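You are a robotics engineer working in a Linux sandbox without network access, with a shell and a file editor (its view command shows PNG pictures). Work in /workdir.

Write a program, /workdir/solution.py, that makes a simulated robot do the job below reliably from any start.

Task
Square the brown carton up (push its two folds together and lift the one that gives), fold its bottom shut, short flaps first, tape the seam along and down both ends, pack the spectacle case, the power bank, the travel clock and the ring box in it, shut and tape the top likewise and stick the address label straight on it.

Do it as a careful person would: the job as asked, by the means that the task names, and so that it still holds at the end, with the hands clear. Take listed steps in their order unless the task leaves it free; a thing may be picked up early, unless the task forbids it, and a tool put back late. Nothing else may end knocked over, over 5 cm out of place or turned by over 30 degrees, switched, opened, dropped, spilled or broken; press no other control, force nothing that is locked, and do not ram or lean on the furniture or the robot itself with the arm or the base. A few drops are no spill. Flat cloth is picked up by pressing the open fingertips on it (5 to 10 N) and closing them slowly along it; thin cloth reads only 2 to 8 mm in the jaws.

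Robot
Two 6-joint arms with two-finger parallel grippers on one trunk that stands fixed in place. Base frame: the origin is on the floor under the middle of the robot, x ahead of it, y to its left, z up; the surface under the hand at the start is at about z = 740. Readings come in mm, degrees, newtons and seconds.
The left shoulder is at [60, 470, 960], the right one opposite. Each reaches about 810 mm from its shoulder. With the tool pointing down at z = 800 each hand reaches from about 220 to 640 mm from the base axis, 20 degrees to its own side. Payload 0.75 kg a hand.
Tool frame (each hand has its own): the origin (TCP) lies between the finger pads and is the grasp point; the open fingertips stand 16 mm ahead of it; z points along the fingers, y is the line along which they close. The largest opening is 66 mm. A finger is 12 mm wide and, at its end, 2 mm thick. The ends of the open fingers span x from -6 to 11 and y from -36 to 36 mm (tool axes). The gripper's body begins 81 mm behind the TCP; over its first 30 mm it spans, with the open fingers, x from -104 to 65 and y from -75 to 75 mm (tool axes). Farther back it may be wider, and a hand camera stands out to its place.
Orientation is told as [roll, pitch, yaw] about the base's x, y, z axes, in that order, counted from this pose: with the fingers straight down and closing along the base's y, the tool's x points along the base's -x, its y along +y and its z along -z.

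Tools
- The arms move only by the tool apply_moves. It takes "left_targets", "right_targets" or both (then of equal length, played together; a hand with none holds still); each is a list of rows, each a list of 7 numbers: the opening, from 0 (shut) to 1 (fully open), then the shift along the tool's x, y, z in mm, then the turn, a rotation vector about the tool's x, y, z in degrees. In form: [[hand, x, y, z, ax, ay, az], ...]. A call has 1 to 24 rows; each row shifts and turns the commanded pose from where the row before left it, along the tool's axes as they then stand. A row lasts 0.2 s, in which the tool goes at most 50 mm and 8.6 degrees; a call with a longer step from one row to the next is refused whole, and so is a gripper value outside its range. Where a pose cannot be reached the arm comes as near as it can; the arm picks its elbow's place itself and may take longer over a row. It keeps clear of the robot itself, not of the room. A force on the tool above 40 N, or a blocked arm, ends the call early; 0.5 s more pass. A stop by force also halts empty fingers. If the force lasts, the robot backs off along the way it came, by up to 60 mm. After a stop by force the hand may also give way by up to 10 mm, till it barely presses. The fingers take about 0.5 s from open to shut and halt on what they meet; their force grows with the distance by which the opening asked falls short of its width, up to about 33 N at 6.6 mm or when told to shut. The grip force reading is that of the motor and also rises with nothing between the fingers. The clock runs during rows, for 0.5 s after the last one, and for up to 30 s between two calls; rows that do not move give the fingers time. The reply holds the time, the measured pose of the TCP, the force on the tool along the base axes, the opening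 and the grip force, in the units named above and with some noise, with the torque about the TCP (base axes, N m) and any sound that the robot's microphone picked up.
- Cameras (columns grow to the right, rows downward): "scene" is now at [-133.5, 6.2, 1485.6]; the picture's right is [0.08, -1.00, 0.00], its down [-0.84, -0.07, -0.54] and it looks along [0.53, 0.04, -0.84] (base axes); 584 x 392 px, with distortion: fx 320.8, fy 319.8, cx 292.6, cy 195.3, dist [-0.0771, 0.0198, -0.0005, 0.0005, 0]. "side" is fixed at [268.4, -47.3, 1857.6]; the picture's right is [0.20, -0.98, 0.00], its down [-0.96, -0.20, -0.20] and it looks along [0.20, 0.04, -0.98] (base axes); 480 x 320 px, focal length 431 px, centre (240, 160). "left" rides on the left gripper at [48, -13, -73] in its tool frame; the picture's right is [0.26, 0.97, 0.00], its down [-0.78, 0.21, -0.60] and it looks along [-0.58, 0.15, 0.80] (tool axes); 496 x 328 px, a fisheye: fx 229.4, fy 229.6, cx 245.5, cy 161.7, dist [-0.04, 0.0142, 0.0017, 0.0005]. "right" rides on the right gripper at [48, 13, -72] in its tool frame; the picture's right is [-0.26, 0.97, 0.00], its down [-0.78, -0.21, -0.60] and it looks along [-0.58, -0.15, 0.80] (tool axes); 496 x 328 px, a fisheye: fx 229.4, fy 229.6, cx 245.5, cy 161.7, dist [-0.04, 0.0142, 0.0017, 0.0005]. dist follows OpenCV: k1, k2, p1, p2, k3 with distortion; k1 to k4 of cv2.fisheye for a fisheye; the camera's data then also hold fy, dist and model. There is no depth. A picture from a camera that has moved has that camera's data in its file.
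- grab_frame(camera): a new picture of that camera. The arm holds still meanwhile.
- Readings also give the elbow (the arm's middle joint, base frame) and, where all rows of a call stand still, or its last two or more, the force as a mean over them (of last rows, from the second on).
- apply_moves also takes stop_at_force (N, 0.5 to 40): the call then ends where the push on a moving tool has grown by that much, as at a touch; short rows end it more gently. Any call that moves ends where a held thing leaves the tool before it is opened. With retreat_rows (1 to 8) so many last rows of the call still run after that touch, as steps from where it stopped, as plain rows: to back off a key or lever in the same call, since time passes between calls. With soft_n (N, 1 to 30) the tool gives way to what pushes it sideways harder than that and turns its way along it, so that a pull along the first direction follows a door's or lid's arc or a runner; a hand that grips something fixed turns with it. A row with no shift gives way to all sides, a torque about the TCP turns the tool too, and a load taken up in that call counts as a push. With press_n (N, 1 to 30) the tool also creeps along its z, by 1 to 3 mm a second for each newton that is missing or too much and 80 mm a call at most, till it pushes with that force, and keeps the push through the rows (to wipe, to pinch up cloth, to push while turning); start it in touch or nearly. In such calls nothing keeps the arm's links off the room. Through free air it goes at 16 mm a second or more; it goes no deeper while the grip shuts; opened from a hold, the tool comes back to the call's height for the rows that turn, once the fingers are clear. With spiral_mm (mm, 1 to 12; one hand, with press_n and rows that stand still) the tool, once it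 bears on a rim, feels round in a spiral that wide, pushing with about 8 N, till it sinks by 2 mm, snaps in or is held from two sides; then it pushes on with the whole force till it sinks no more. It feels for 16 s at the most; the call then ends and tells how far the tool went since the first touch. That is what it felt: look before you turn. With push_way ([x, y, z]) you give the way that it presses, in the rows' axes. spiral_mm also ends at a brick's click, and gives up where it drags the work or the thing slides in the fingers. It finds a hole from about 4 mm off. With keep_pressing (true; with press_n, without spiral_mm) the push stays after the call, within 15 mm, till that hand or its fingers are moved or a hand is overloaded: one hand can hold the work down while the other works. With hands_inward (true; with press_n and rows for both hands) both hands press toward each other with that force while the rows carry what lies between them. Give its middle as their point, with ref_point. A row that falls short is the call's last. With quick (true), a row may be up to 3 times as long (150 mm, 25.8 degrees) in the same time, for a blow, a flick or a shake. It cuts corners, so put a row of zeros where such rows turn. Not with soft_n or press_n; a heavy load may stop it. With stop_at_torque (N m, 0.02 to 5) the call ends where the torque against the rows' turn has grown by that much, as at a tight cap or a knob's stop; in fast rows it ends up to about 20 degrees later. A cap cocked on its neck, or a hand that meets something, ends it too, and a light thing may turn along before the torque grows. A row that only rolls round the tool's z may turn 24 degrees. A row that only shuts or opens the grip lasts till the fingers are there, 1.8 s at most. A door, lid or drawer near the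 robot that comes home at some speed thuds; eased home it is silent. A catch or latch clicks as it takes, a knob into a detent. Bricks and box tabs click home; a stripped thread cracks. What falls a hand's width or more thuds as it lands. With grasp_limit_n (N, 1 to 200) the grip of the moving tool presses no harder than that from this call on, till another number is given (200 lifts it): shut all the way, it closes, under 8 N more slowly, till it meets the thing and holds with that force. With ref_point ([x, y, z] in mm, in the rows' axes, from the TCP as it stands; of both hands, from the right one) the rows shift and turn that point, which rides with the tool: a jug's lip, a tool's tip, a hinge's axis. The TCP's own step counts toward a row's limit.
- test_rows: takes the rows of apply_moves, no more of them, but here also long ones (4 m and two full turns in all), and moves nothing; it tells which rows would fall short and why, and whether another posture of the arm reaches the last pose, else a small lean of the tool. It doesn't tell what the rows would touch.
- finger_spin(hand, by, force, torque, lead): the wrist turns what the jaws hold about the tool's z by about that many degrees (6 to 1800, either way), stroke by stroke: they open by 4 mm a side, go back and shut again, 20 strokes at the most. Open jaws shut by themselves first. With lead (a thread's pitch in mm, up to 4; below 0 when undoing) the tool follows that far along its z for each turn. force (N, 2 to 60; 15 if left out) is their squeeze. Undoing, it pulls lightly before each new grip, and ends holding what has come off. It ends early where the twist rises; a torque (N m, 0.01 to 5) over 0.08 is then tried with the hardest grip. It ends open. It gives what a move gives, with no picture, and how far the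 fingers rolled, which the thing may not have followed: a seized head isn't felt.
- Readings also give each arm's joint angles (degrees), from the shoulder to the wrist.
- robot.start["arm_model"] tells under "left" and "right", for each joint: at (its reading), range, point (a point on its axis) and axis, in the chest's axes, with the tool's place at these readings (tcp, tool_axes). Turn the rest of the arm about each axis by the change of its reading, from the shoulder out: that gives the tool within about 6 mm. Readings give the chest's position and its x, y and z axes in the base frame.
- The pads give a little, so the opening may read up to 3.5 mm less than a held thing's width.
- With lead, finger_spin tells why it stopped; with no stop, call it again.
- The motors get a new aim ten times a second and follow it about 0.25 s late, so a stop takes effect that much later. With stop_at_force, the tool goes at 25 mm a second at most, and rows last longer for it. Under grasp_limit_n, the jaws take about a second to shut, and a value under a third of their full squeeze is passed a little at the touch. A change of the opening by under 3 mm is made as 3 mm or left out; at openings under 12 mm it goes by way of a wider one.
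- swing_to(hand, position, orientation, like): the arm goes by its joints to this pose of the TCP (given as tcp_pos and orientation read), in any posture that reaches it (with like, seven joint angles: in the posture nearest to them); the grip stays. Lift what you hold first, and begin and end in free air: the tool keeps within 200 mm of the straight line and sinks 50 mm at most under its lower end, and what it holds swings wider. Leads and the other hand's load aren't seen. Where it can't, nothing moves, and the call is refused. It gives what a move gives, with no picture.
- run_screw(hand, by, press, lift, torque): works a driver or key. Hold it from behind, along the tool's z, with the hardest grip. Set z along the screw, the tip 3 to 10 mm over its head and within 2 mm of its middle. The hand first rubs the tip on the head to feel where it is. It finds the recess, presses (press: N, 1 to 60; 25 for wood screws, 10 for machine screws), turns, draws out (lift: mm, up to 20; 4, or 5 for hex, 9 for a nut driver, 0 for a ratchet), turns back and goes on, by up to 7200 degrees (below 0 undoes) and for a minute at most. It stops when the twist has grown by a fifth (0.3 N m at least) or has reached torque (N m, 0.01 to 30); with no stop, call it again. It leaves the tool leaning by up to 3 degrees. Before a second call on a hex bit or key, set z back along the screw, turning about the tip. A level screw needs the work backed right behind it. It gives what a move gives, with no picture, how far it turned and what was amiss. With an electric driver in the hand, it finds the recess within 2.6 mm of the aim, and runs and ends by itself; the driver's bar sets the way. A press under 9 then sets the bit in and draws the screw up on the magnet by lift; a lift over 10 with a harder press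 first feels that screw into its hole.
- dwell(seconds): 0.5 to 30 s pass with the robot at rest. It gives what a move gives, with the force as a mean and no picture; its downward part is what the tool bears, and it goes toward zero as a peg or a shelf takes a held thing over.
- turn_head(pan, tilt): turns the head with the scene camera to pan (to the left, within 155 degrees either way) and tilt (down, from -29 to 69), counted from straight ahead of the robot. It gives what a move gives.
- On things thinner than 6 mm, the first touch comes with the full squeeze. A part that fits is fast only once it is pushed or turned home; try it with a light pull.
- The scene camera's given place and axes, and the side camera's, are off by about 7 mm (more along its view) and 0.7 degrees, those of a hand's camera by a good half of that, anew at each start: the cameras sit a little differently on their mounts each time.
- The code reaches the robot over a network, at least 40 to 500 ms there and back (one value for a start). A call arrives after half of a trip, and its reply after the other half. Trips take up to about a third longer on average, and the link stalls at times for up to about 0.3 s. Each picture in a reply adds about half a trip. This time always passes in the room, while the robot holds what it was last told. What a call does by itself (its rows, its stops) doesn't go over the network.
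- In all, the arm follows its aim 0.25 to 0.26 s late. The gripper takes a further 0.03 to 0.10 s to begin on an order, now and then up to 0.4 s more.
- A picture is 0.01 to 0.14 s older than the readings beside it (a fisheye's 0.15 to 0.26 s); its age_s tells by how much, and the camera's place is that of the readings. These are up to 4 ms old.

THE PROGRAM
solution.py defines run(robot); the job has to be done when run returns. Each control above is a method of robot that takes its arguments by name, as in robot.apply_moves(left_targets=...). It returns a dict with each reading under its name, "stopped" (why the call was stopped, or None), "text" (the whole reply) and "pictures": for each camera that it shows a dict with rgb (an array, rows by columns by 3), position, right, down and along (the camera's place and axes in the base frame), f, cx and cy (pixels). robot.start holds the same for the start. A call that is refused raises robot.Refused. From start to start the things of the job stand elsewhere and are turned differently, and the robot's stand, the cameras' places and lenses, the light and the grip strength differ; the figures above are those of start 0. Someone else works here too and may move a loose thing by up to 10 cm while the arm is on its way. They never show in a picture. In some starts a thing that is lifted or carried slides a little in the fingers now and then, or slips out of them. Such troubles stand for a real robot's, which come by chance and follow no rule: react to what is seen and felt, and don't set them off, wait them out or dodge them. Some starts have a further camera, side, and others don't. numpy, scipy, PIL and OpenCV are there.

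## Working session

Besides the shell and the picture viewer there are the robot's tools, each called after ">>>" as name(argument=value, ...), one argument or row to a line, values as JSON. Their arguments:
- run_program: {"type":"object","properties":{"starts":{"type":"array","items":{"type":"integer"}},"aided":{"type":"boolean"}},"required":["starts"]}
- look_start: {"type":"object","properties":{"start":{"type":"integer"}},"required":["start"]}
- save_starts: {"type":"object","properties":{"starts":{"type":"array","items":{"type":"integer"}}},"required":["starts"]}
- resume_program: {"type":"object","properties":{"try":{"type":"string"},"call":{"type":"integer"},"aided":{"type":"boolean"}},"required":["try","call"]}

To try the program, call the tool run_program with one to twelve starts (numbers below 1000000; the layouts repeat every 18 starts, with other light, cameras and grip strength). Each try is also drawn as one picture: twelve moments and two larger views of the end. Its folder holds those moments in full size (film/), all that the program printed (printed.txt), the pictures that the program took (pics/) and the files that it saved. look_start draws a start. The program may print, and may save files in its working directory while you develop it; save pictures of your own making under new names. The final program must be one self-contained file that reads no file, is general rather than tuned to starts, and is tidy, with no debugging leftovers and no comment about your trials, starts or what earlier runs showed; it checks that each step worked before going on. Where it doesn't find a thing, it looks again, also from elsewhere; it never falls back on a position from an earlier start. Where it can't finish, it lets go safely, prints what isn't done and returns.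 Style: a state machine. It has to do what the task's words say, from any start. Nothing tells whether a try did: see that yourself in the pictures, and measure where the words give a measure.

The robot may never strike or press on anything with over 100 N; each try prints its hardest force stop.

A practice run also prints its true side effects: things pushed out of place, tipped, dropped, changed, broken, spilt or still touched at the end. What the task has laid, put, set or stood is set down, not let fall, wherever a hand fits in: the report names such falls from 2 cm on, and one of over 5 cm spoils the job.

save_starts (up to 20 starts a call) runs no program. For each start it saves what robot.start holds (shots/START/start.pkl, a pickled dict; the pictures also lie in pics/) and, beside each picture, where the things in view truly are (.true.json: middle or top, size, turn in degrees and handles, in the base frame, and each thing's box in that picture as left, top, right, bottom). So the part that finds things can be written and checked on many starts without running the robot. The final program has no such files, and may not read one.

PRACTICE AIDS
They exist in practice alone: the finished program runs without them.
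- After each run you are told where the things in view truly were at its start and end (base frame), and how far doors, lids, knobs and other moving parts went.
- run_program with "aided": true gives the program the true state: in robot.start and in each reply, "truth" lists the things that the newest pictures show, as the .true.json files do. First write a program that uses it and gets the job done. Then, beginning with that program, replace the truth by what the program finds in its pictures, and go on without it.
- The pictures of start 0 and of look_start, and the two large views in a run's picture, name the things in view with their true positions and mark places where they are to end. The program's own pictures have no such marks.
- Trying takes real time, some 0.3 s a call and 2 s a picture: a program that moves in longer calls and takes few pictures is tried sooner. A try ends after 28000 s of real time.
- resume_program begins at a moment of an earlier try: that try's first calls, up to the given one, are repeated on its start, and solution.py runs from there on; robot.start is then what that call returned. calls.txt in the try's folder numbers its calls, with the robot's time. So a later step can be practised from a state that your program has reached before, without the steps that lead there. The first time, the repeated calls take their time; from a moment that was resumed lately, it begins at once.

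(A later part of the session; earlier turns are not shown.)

>>> run_program(
  starts=[21,40,49,52,27,29],
)

```text
start 21: the program ran to its end; ended at 683 s after 291 calls; force stops 10, the hardest at 42 N; side effects: parcel gun is still touched; picture: runs/094_start21/film.png
truly, at the start (base frame, mm): spectacle case middle [449.0, 235.0, 757.0], turned 16.0 degrees; brown carton inside top [455.0, 16.0, 828.0], turned -94.0 degrees; power bank middle [585.0, 333.0, 751.0], turned -65.0 degrees; travel clock middle [317.0, 258.0, 753.0], turned 83.0 degrees; ring box middle [486.0, 355.0, 757.0], turned -104.0 degrees; address label middle [644.0, -387.0, 815.0], turned -86.0 degrees; brown carton back bottom flap middle [395.0, -150.0, 752.0], turned to 0.0 degrees (shut 90.0, open 0.0); brown carton front bottom flap middle [406.0, 19.0, 742.0], turned to 0.0 degrees (shut 90.0, open 0.0); brown carton left bottom flap middle [412.0, 54.0, 749.0], turned to 0.0 degrees (shut 90.0, open 0.0); brown carton back wall middle [489.0, -156.0, 752.0], turned to 178.0 degrees (shut 90.0, open 0.0); brown carton left wall middle [502.0, 48.0, 749.0], turned to 2.0 degrees (shut 90.0, open 0.0); brown carton back top flap middle [582.0, -163.0, 752.0], turned to 0.0 degrees (shut 90.0, open 0.0); brown carton left top flap middle [592.0, 42.0, 749.0], turned to 0.0 degrees (shut 90.0, open 0.0); brown carton front top flap middle [593.0, 7.0, 742.0], turned to 0.0 degrees (shut 90.0, open 0.0); red tape gun middle [399.0, -410.0, 769.0], turned 44.0 degrees
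truly, at the end (base frame, mm): brown carton middle [350.0, -144.0, 876.0], turned -29.0 degrees; spectacle case middle [449.0, 235.0, 757.0], turned 16.0 degrees; brown carton inside top [392.0, -68.0, 921.0], turned -29.0 degrees; power bank middle [585.0, 333.0, 751.0], turned -65.0 degrees; travel clock middle [317.0, 258.0, 753.0], turned 83.0 degrees; ring box middle [486.0, 355.0, 757.0], turned -104.0 degrees; address label middle [644.0, -387.0, 815.0], turned -86.0 degrees; red tape gun middle [400.0, -409.0, 775.0], turned 43.0 degrees; label feeder middle [670.0, -386.0, 777.0], turned -86.0 degrees; brown carton front top flap middle [350.0, -143.0, 783.0], turned to 0.7 degrees (shut 90.0, open 0.0); brown carton right top flap middle [499.0, -127.0, 787.0], turned to -0.0 degrees (shut 90.0, open 0.0); brown carton right wall middle [499.0, -126.0, 876.0], turned to 89.9 degrees (shut 90.0, open 0.0); brown carton front bottom flap middle [371.0, -106.0, 927.0], turned to 90.2 degrees (shut 90.0, open 0.0)
truly, parts that move: brown carton back bottom flap turns from 90 (shut) to 0 (open) degrees: 0 at the start, 0 to 90.4 on the way, 90.2 at the end; brown carton front bottom flap turns from 90 (shut) to 0 (open) degrees: 0 at the start, 0 to 90.4 on the way, 90.2 at the end; brown carton left bottom flap turns from 90 (shut) to 0 (open) degrees: 0 at the start, -0.4 to 148.7 on the way, 90.5 at the end; brown carton back wall turns from 90 (shut) to 0 (open) degrees: 178 at the start, 45 to 178 on the way, 90.1 at the end; brown carton left wall turns from 90 (shut) to 0 (open) degrees: 2 at the start, 2 to 135 on the way, 89.9 at the end; brown carton back top flap turns from 90 (shut) to 0 (open) degrees: 0 at the start, -0.5 to 1.3 on the way,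 0.4 at the end; brown carton left top flap turns from 90 (shut) to 0 (open) degrees: 0 at the start, 0 to 0 on the way, -0 at the end; brown carton front top flap turns from 90 (shut) to 0 (open) degrees: 0 at the start, 0 to 1.7 on the way, 0.7 at the end
cal 0.97 0.29
  see 332 -13 93 91 0.58/86
  seat [ 0.9 -0.7 -3.8] 0.62/68
  seat [ 3.5  1.2 -7.7] 0.44/56
247 row 11 (right hand): the force on the tool passed its limit at 40 N (the readings ar
248 row 9 (right hand): the force on the tool passed its limit at 40 N (the readings are
FAILED lay_gun: an arm was stopped 248
  seat [-0.4  0.3  0.3] 0.41/52
258 row 12 (right hand): the force on the tool passed its limit at 40 N (the readings ar
259 row 11 (right hand): the force on the tool passed its limit at 40 N (the readings ar
FAILED lay_gun: an arm was stopped 259
  seat [-0.  -0.5 -0.2] 0.42/50
270 row 12 (right hand): the force on the tool passed its limit at 40 N (the readings ar
271 row 9 (right hand): the force on the tool passed its limit at 40 N (the readings are
FAILED lay_gun: an arm was stopped 271
  seat [0.1 0.3 0.1] 0.39/50
283 row 13 (right hand): the force on the tool passed its limit at 40 N (the readings ar
284 row 10 (right hand): the force on the tool passed its limit at 42 N (the readings ar
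FAILED lay_gun: an arm was stopped 284
290 row 10 (right hand): the force on the tool passed its limit at 40 N (the readings ar
291 row 10 (right hand): the force on the tool passed its limit at 40 N (the readings ar
leaving: an arm was stopped
not done: tape the bottom, pack the spectacle case, pack the power bank, pack the travel clock, pack the ring box, fold the top shut, tape the top, stick the label on straight

start 40: the program ran to its end; ended at 1495 s after 637 calls; force stops 0; side effects: none; picture: runs/094_start40/film.png
truly, at the start (base frame, mm): brown carton middle [387.0, 34.0, 742.0], turned -78.0 degrees; spectacle case middle [345.0, 267.0, 757.0], turned -2.0 degrees; brown carton inside top [343.0, 24.0, 828.0], turned -78.0 degrees; power bank middle [529.0, 354.0, 751.0], turned -167.0 degrees; travel clock middle [312.0, 360.0, 753.0], turned 125.0 degrees; ring box middle [584.0, 262.0, 757.0], turned 163.0 degrees; address label middle [674.0, -356.0, 815.0], turned -95.0 degrees; brown carton front bottom flap middle [295.0, 13.0, 742.0], turned to 0.0 degrees (shut 90.0, open 0.0); brown carton left bottom flap middle [291.0, 49.0, 749.0], turned to 0.0 degrees (shut 90.0, open 0.0); brown carton back bottom flap middle [331.0, -152.0, 752.0], turned to 0.0 degrees (shut 90.0, open 0.0); brown carton left wall middle [379.0, 68.0, 749.0], turned to 2.0 degrees (shut 90.0, open 0.0); brown carton back wall middle [423.0, -132.0, 752.0], turned to 178.0 degrees (shut 90.0, open 0.0); brown carton left top flap middle [467.0, 87.0, 749.0], turned to 0.0 degrees (shut 90.0, open 0.0); brown carton front top flap middle [478.0, 54.0, 742.0], turned to 0.0 degrees (shut 90.0, open 0.0); brown carton back top flap middle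 [514.0, -112.0, 752.0], turned to 0.0 degrees (shut 90.0, open 0.0); red tape gun middle [402.0, -375.0, 769.0], turned 46.0 degrees
truly, at the end (base frame, mm): brown carton middle [310.0, -131.0, 792.0], turned 144.0 degrees; spectacle case middle [357.0, -57.0, 762.0], turned -129.0 degrees; brown carton inside top [362.0, -61.0, 748.0], turned 144.0 degrees; power bank middle [418.0, -100.0, 758.0], turned 143.0 degrees; travel clock middle [303.0, -17.0, 760.0], turned -127.0 degrees; ring box middle [359.0, -60.0, 796.0], turned 144.0 degrees; address label middle [334.0, -98.0, 845.0], turned -127.0 degrees
truly, parts that move: brown carton front bottom flap turns from 90 (shut) to 0 (open) degrees: 0 at the start, 0 to 90.3 on the way, 90 at the end; brown carton left bottom flap turns from 90 (shut) to 0 (open) degrees: 0 at the start, -0.4 to 148.4 on the way, 89.7 at the end; brown carton back bottom flap turns from 90 (shut) to 0 (open) degrees: 0 at the start, 0 to 90.3 on the way, 90 at the end; brown carton left wall turns from 90 (shut) to 0 (open) degrees: 2 at the start, 2 to 134.7 on the way, 89.6 at the end; brown carton back wall turns from 90 (shut) to 0 (open) degrees: 178 at the start, 45.3 to 178 on the way, 90.4 at the end; brown carton left top flap turns from 90 (shut) to 0 (open) degrees: 0 at the start, -0.2 to 143.7 on the way, 89.9 at the end; brown carton front top flap turns from 90 (shut) to 0 (open) degrees: 0 at the start, 0 to 90.3 on the way, 90.2 at the end; brown carton back top flap turns from 90 (shut) to 0 (open) degrees: 0 at the start, -3.5 to 90.3 on the way, 90.1 at the end
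cal 1.01 0.23
  seat [ 2.4  3.7 -2.6] 0.41/52
  seat [-4.   2.7  1.1] 0.58/41
ROOM right 3.580999407829438 [ 56.5 -13.8 131.5  -3.7  22.5   5.2]
  seat [ 3.1  3.1 -4.2] 0.50/60
  label right [ 677.6 -354.6   -4.9] 0.00/0
  laid [ 0.5 -0.7 -1. ]
done

start 49: the program ran to its end; ended at 1833 s after 773 calls; force stops 1, the hardest at 40 N; side effects: parcel label is still touched; parcel label does not stay where it was left; picture: runs/094_start49/film.png
truly, at the start (base frame, mm): brown carton middle [422.0, 46.0, 742.0], turned -94.0 degrees; spectacle case middle [352.0, 259.0, 757.0], turned -32.0 degrees; brown carton inside top [378.0, 48.0, 828.0], turned -94.0 degrees; power bank middle [612.0, 373.0, 751.0], turned -19.0 degrees; travel clock middle [299.0, 379.0, 753.0], turned -134.0 degrees; ring box middle [454.0, 417.0, 757.0], turned 130.0 degrees; address label middle [650.0, -352.0, 815.0], turned -116.0 degrees; brown carton back bottom flap middle [318.0, -118.0, 752.0], turned to 0.0 degrees (shut 90.0, open 0.0); brown carton front bottom flap middle [329.0, 52.0, 742.0], turned to 0.0 degrees (shut 90.0, open 0.0); brown carton left bottom flap middle [335.0, 87.0, 749.0], turned to 0.0 degrees (shut 90.0, open 0.0); brown carton back wall middle [411.0, -124.0, 752.0], turned to 178.0 degrees (shut 90.0, open 0.0); brown carton left wall middle [425.0, 81.0, 749.0], turned to 2.0 degrees (shut 90.0, open 0.0); brown carton back top flap middle [505.0, -130.0, 752.0], turned to 0.0 degrees (shut 90.0, open 0.0); brown carton front top flap middle [516.0, 39.0, 742.0], turned to 0.0 degrees (shut 90.0, open 0.0); brown carton left top flap middle [514.0, 75.0, 749.0], turned to 0.0 degrees (shut 90.0, open 0.0); red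 tape gun middle [455.0, -379.0, 769.0], turned 66.0 degrees
truly, at the end (base frame, mm): brown carton middle [315.0, -127.0, 792.0], turned 144.0 degrees; spectacle case middle [358.0, -54.0, 762.0], turned -125.0 degrees; brown carton inside top [366.0, -56.0, 748.0], turned 144.0 degrees; power bank middle [420.0, -94.0, 758.0], turned -35.0 degrees; travel clock middle [311.0, -14.0, 760.0], turned -125.0 degrees; ring box middle [365.0, -56.0, 796.0], turned 57.0 degrees; address label middle [383.0, -542.0, 1186.0], turned -4.0 degrees
truly, parts that move: brown carton back bottom flap turns from 90 (shut) to 0 (open) degrees: 0 at the start, 0 to 90.3 on the way, 90 at the end; brown carton front bottom flap turns from 90 (shut) to 0 (open) degrees: 0 at the start, 0 to 90.3 on the way, 90 at the end; brown carton left bottom flap turns from 90 (shut) to 0 (open) degrees: 0 at the start, -0.2 to 147.8 on the way, 89.7 at the end; brown carton back wall turns from 90 (shut) to 0 (open) degrees: 178 at the start, 45.1 to 178 on the way, 89.7 at the end; brown carton left wall turns from 90 (shut) to 0 (open) degrees: 2 at the start, 2 to 134.9 on the way, 90.3 at the end; brown carton back top flap turns from 90 (shut) to 0 (open) degrees: 0 at the start, -1.8 to 90.3 on the way, 89.9 at the end; brown carton front top flap turns from 90 (shut) to 0 (open) degrees: 0 at the start, 0 to 90.3 on the way, 90.1 at the end; brown carton left top flap turns from 90 (shut) to 0 (open) degrees: 0 at the start, -0.1 to 143.6 on the way, 89.8 at the end
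cal 1.03 0.24
  seat [  3.3   0.8 -10.3] 0.62/70
234 row 4 (right hand): the force on the tool passed its limit at 40 N (the readings are
LIMIT right [ 13.9  47.   22.6  45.3  97.4 -20.6] 2
FAILED tape: the roller did not meet the wall 261
ROOM right -0.0932681416251171 [ 15.2  41.7  32.5  35.9  88.9 -30. ]
TIGHT 267 right -24 carton 8 [50 28 30 -7 90 -7]
  seat [ 3.   3.1 12. ] 0.74/75
  seat [  6.1   3.3 -10.1] 0.66/84
ROOM right 3.793495094099171 [ 31.9  18.2 151.1 -33.  -71.7 171.2]
ROOM left 2.4297844719276327 [ 39.8  -4.5 149.7 -18.1  10.5  24.9]
  power left [650.2 449.9  95.5] 0.48 0.22/4
FAILED take_good: the power bank was moved 412
  seat [ 0.5  2.3 -5.3] 0.57/29
  seat [-0.4  2.6  7.2] 0.71/45
  seat [-3.   1.5  4.5] 0.78/36
ROOM right 3.428284112697469 [ 57.5 -14.4 132.1  -4.6  22.6   6.5]
  seat [ 1.2  0.6 -3.8] 0.69/74
  seat [ 6.9  4.1 -5.5] 0.63/80
  label right [ 637.8 -379.4  -25.8] 0.55/6
FAILED peel_label: the label stayed on its feeder 688
  label scene [ 834.9 -187.3   -3.2] 0.30/6
  label right [ 392.7 -462.7  -29.3] 0.42/8
  label right [ 392.7 -462.7  -29.3] 0.00/0
FAILED peel_label: the label was moved 701
  label scene [ 834.9 -187.3   -3.2] 0.30/6
  label right [ 404.9 -467.4  -29.6] 0.53/10
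  label right [ 404.9 -467.4  -29.6] 0.00/0
FAILED peel_label: the label was moved 712
  label scene [ 834.9 -187.2   -3.2] 0.30/6
  label right [ 393.1 -457.9  -30.2] 0.40/8
  label right [ 732.1 -192.8   14.4] 0.73/27
  label right [ 732.9 -186.2    6.7] 0.15/8
  label right [ 330.7 -101.6  -30.4] 0.17/4
FAILED smooth_label: the label is not on the carton 751
  label right [333.5 -89.5 -26.8] 0.14/4
FAILED smooth_label: the label is not on the carton 758
  label right [335.3 -91.  -20.1] 0.14/4
FAILED smooth_label: the label is not on the carton 765
  label right [334.8 -93.2 -22.9] 0.10/3
FAILED smooth_label: the label is not on the carton 772
not done: stick the label on straight

start 52: the program ran to its end; ended at 1705 s after 701 calls; force stops 0; side effects: none; picture: runs/094_start52/film.png
truly, at the start (base frame, mm): brown carton middle [358.0, 44.0, 742.0], turned -73.0 degrees; spectacle case middle [378.0, 264.0, 757.0], turned -9.0 degrees; brown carton inside top [316.0, 31.0, 828.0], turned -73.0 degrees; power bank middle [550.0, 306.0, 751.0], turned -95.0 degrees; travel clock middle [504.0, 435.0, 753.0], turned 115.0 degrees; ring box middle [411.0, 352.0, 757.0], turned -120.0 degrees; address label middle [659.0, -383.0, 815.0], turned -85.0 degrees; brown carton front bottom flap middle [268.0, 17.0, 742.0], turned to 0.0 degrees (shut 90.0, open 0.0); brown carton left bottom flap middle [262.0, 52.0, 749.0], turned to 0.0 degrees (shut 90.0, open 0.0); brown carton back bottom flap middle [317.0, -146.0, 752.0], turned to 0.0 degrees (shut 90.0, open 0.0); brown carton left wall middle [348.0, 78.0, 749.0], turned to 2.0 degrees (shut 90.0, open 0.0); brown carton back wall middle [407.0, -119.0, 752.0], turned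 to 178.0 degrees (shut 90.0, open 0.0); brown carton left top flap middle [434.0, 104.0, 749.0], turned to 0.0 degrees (shut 90.0, open 0.0); brown carton front top flap middle [448.0, 71.0, 742.0], turned to 0.0 degrees (shut 90.0, open 0.0); brown carton back top flap middle [497.0, -92.0, 752.0], turned to 0.0 degrees (shut 90.0, open 0.0)
truly, at the end (base frame, mm): brown carton middle [315.0, -133.0, 792.0], turned 145.0 degrees; spectacle case middle [358.0, -59.0, 760.0], turned -126.0 degrees; brown carton inside top [364.0, -61.0, 748.0], turned 145.0 degrees; power bank middle [422.0, -99.0, 758.0], turned 144.0 degrees; travel clock middle [306.0, -19.0, 760.0], turned -127.0 degrees; ring box middle [361.0, -60.0, 794.0], turned 145.0 degrees; address label middle [659.0, -383.0, 815.0], turned -85.0 degrees
truly, parts that move: brown carton front bottom flap turns from 90 (shut) to 0 (open) degrees: 0 at the start, 0 to 90.3 on the way, 90 at the end; brown carton left bottom flap turns from 90 (shut) to 0 (open) degrees: 0 at the start, -0.3 to 147.9 on the way, 89.7 at the end; brown carton back bottom flap turns from 90 (shut) to 0 (open) degrees: 0 at the start, 0 to 90.3 on the way, 90 at the end; brown carton left wall turns from 90 (shut) to 0 (open) degrees: 2 at the start, 2 to 135 on the way, 89.3 at the end; brown carton back wall turns from 90 (shut) to 0 (open) degrees: 178 at the start, 45 to 178 on the way, 90.7 at the end; brown carton left top flap turns from 90 (shut) to 0 (open) degrees: 0 at the start, -0.3 to 143.7 on the way, 89.9 at the end; brown carton front top flap turns from 90 (shut) to 0 (open) degrees: 0 at the start, -0.1 to 90.3 on the way, 90.2 at the end; brown carton back top flap turns from 90 (shut) to 0 (open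) degrees: 0 at the start, -2.6 to 90.3 on the way, 90.2 at the end
cal 1.04 0.24
  seat [ 1.2  3.  -0.1] 0.61/63
  seat [ 3.2  3.3 -1.1] 0.43/49
  spect left [330.  217.2 170. ] 0.59 0.51/21
FAILED take_good: the spectacle case was moved 305
  spect left [326.5 217.9 170.7] 0.92 0.34/28
  seat [-2.   3.   0.8] 0.83/44
  seat [ 2.4 -0.5  3.4] 0.75/43
ROOM right 3.112418738542715 [ 56.1 -14.2 132.1  -2.   22.4   2.8]
  seat [ 3.4  3.3 -4.2] 0.41/48
FAILED peel_label: the label stayed on its feeder 619
POSTURE right [  4.4  17.4  45.9   1.7 122.6   1.1] [ 5. -8. 92.  0. 90.  0.]
FAILED peel_label: the label stayed on its feeder 645
POSTURE right [  4.5  17.6  45.7   1.7 122.5   1.4] [ 5. -8. 92.  0. 90.  0.]
FAILED peel_label: the label stayed on its feeder 671
POSTURE right [  4.3  17.5  45.6   1.7 122.9   1.6] [ 5. -8. 92.  0. 90.  0.]
FAILED peel_label: the label stayed on its feeder 697
POSTURE right [  4.   17.6  46.8   1.6 122.3   1.3] [ 5. -8. 92.  0. 90.  0.]
not done: stick the label on straight

start 27: the program ran to its end; ended at 666 s after 286 calls; force stops 0; side effects: parcel gun is still touched; picture: runs/094_start27/film.png
truly, at the start (base frame, mm): spectacle case middle [321.0, 231.0, 757.0], turned 5.0 degrees; brown carton inside top [405.0, 49.0, 828.0], turned -111.0 degrees; power bank middle [402.0, 361.0, 751.0], turned -115.0 degrees; travel clock middle [252.0, 315.0, 753.0], turned 88.0 degrees; ring box middle [290.0, 455.0, 757.0], turned -1.0 degrees; address label middle [566.0, -449.0, 815.0], turned -92.0 degrees; brown carton back bottom flap middle [300.0, -93.0, 752.0], turned to 0.0 degrees (shut 90.0, open 0.0); brown carton back wall middle [387.0, -126.0, 752.0], turned to 178.0 degrees (shut 90.0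, open 0.0); brown carton front bottom flap middle [359.0, 66.0, 742.0], turned to 0.0 degrees (shut 90.0, open 0.0); brown carton left bottom flap middle [375.0, 98.0, 749.0], turned to 0.0 degrees (shut 90.0, open 0.0); brown carton left wall middle [459.0, 66.0, 749.0], turned to 2.0 degrees (shut 90.0, open 0.0); brown carton back top flap middle [475.0, -159.0, 752.0], turned to 0.0 degrees (shut 90.0, open 0.0); brown carton front top flap middle [535.0, 0.0, 742.0], turned to 0.0 degrees (shut 90.0, open 0.0); brown carton left top flap middle [544.0, 34.0, 749.0], turned to 0.0 degrees (shut 90.0, open 0.0); carton leaflet middle [742.0, 13.0, 873.0], turned -81.0 degrees; red tape gun middle [370.0, -443.0, 769.0], turned 53.0 degrees
truly, at the end (base frame, mm): brown carton middle [323.0, -128.0, 876.0], turned -35.0 degrees; spectacle case middle [321.0, 231.0, 757.0], turned 5.0 degrees; brown carton inside top [373.0, -57.0, 921.0], turned -35.0 degrees; power bank middle [402.0, 361.0, 751.0], turned -115.0 degrees; travel clock middle [252.0, 315.0, 753.0], turned 88.0 degrees; ring box middle [290.0, 455.0, 757.0], turned -1.0 degrees; address label middle [566.0, -449.0, 815.0], turned -92.0 degrees; red tape gun middle [366.0, -421.0, 880.0], turned 58.0 degrees; label feeder middle [592.0, -450.0, 777.0], turned -92.0 degrees; brown carton front top flap middle [323.0, -127.0, 783.0], turned to 0.5 degrees (shut 90.0, open 0.0); brown carton right wall middle [473.0, -127.0, 876.0], turned to 89.6 degrees (shut 90.0, open 0.0); brown carton right bottom flap middle [438.0, -102.0, 923.0], turned to 89.9 degrees (shut 90.0, open 0.0); brown carton front bottom flap middle [348.0, -92.0, 927.0], turned to 90.2 degrees (shut 90.0, open 0.0)
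truly, parts that move: brown carton back bottom flap turns from 90 (shut) to 0 (open) degrees: 0 at the start, 0 to 90.4 on the way, 90.2 at the end; brown carton back wall turns from 90 (shut) to 0 (open) degrees: 178 at the start, 45 to 178 on the way, 90.4 at the end; brown carton front bottom flap turns from 90 (shut) to 0 (open) degrees: 0 at the start, 0 to 90.4 on the way, 90.2 at the end; brown carton left bottom flap turns from 90 (shut) to 0 (open) degrees: 0 at the start, -1 to 147.1 on the way, 89.9 at the end; brown carton left wall turns from 90 (shut) to 0 (open) degrees: 2 at the start, 2 to 135 on the way, 89.6 at the end; brown carton back top flap turns from 90 (shut) to 0 (open) degrees: 0 at the start, -0.2 to 2.3 on the way, 0.7 at the end; brown carton front top flap turns from 90 (shut) to 0 (open) degrees: 0 at the start, -0.4 to 1.9 on the way, 0.5 at the end; brown carton left top flap turns from 90 (shut) to 0 (open) degrees: 0 at the start, 0 to 0 on the way, -0 at the end
cal 1.01 0.25
206 row 3 (right hand): the arm was blocked (forearm on something outside); the commande
TIGHT 210 right -8 wall -5 [-30  -1 139  60  54  51]
  seat [ 1.  -7.8 -8.1] 0.46/51
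TIGHT 263 right -8 wall -2 [-35   7 143  71  58  37]
268 row 15 (right hand): the arm was blocked; the commanded pose is now the measured one
269 row 15 (right hand): the arm was blocked; the commanded pose is now the measured one
FAILED lay_gun: an arm was stopped 269
  seat [ 2.4  6.7 -2.1] 0.48/57
274 row 3 (right hand): the arm was blocked (forearm on something outside); the commande
275 row 9 (right hand): the arm was blocked (forearm on something outside); the commande
FAILED lay_gun: an arm was stopped 275
278 row 4 (right hand): the arm was blocked (forearm on something outside); the commande
FAILED lay_gun: an arm was stopped 278
280 row 4 (right hand): the arm was blocked; the commanded pose is now the measured one
281 row 8 (right hand): the arm was blocked (forearm on something outside); the commande
FAILED lay_gun: an arm was stopped 281
282 row 4 (right hand): the arm was blocked (forearm on something outside); the commande
286 row 2 (right hand): the arm was blocked (forearm on something outside); the commande
leaving: an arm was stopped
not done: tape the bottom, pack the spectacle case, pack the power bank, pack the travel clock, pack the ring box, fold the top shut, tape the top, stick the label on straight

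start 29: the program ran to its end; ended at 1408 s after 633 calls; force stops 0; side effects: parcel label is still touched; picture: runs/094_start29/film.png
truly, at the start (base frame, mm): spectacle case middle [384.0, 227.0, 757.0], turned 4.0 degrees; brown carton inside top [401.0, 29.0, 828.0], turned -103.0 degrees; power bank middle [574.0, 305.0, 751.0], turned -85.0 degrees; travel clock middle [377.0, 359.0, 753.0], turned 136.0 degrees; ring box middle [468.0, 337.0, 757.0], turned 85.0 degrees; address label middle [703.0, -361.0, 815.0], turned -117.0 degrees; brown carton back bottom flap middle [315.0, -126.0, 752.0], turned to 0.0 degrees (shut 90.0, open 0.0); brown carton front bottom flap middle [353.0, 39.0, 742.0], turned to 0.0 degrees (shut 90.0, open 0.0); brown carton back wall middle [407.0, -147.0, 752.0], turned to 178.0 degrees (shut 90.0, open 0.0); brown carton left bottom flap middle [364.0, 73.0, 749.0], turned to 0.0 degrees (shut 90.0, open 0.0); brown carton left wall middle [452.0, 53.0, 749.0], turned to 2.0 degrees (shut 90.0, open 0.0); brown carton back top flap middle [498.0, -168.0, 752.0], turned to 0.0 degrees (shut 90.0, open 0.0); brown carton front top flap middle [536.0, -2.0, 742.0], turned to 0.0 degrees (shut 90.0, open 0.0); brown carton left top flap middle [540.0, 33.0, 749.0], turned to 0.0 degrees (shut 90.0, open 0.0)
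truly, at the end (base frame, mm): brown carton middle [322.0, -132.0, 792.0], turned 145.0 degrees; spectacle case middle [363.0, -57.0, 762.0], turned -125.0 degrees; brown carton inside top [372.0, -61.0, 748.0], turned 145.0 degrees; power bank middle [427.0, -98.0, 758.0], turned -35.0 degrees; travel clock middle [314.0, -19.0, 760.0], turned -126.0 degrees; ring box middle [371.0, -57.0, 796.0], turned 55.0 degrees; address label middle [385.0, -549.0, 1183.0], turned -9.0 degrees
truly, parts that move: brown carton back bottom flap turns from 90 (shut) to 0 (open) degrees: 0 at the start, 0 to 90.3 on the way, 90 at the end; brown carton front bottom flap turns from 90 (shut) to 0 (open) degrees: 0 at the start, 0 to 90.3 on the way, 90 at the end; brown carton back wall turns from 90 (shut) to 0 (open) degrees: 178 at the start, 45.7 to 178 on the way, 90.7 at the end; brown carton left bottom flap turns from 90 (shut) to 0 (open) degrees: 0 at the start, -0.6 to 148.6 on the way, 89.7 at the end; brown carton left wall turns from 90 (shut) to 0 (open) degrees: 2 at the start, 2 to 134.3 on the way, 89.3 at the end; brown carton back top flap turns from 90 (shut) to 0 (open) degrees: 0 at the start, -0.6 to 90.3 on the way, 90.2 at the end; brown carton front top flap turns from 90 (shut) to 0 (open) degrees: 0 at the start, 0 to 90.3 on the way, 90.2 at the end; brown carton left top flap turns from 90 (shut) to 0 (open) degrees: 0 at the start, -0.9 to 143.7 on the way, 89.9 at the end
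cal 0.99 0.25
  seat [ 2.9  4.2 -3.6] 0.75/101
  seat [ 4.7  0.8 -1. ] 0.69/48
  seat [ 1.8  2.3 -5.1] 0.65/30
ROOM right 3.735949034740429 [ 55.9 -13.7 131.2  -3.1  22.5   4.7]
  seat [ 3.1  4.4 -4.8] 0.77/102
  label right [ 700.6 -371.7  -26. ] 0.54/7
FAILED peel_label: the label stayed on its feeder 592
  label scene [ 836.5 -190.7  -10.6] 0.30/7
  label right [ 493.7 -494.     1.3] 0.62/5
  label right [ 493.7 -494.     1.3] 0.00/0
FAILED peel_label: the label was moved 605
  label scene [ 836.5 -190.8  -10.6] 0.30/7
  label right [ 395.4 -453.7   -2. ] 0.22/4
  label right [ 443.7 -280.8  -17.3] 0.30/6
  label right [ 706.5 -195.2   -0.9] 0.33/6
FAILED peel_label: the label is not in sight 620
  label scene [ 836.5 -190.7  -10.6] 0.30/7
  label right [ 494.2 -494.8    1.7] 0.56/5
  label right [ 494.2 -494.8    1.7] 0.00/0
FAILED peel_label: the label was moved 631
not done: stick the label on straight
```

```bash
cd /workdir; wc -l src/*.py; cat parts.txt; ls runs | tail -20
```

```text
   355 src/arm.py
   113 src/cal.py
    57 src/cam.py
   107 src/carry.py
    70 src/carton.py
    84 src/dbg.py
    10 src/e27.py
    13 src/e28.py
     2 src/e29.py
     2 src/e30.py
    12 src/e31.py
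    20 src/e32.py
    22 src/e33.py
     4 src/e34.py
    27 src/e35.py
     2 src/e36.py
    14 src/e37.py
     2 src/e38.py
     6 src/e39.py
     7 src/e40.py
     8 src/e41.py
    15 src/e42.py
    14 src/e43.py
     5 src/e44.py
    11 src/e45.py
     2 src/e46.py
    61 src/fold.py
   135 src/goods.py
    80 src/gun.py
   197 src/job.py
   179 src/kin.py
    91 src/label.py
    19 src/main.py
   200 src/see.py
   110 src/square.py
   131 src/tape.py
  2187 total
see arm cal carton square carry fold gun tape goods label job
084_start12
085_start12
086_start12
087_start12
088_start13
088_start2
089_start12
090_start12
091_start2
092_start21
092_start22
092_start31
092_start34
093_start22
094_start21
094_start27
094_start29
094_start40
094_start49
094_start52
```

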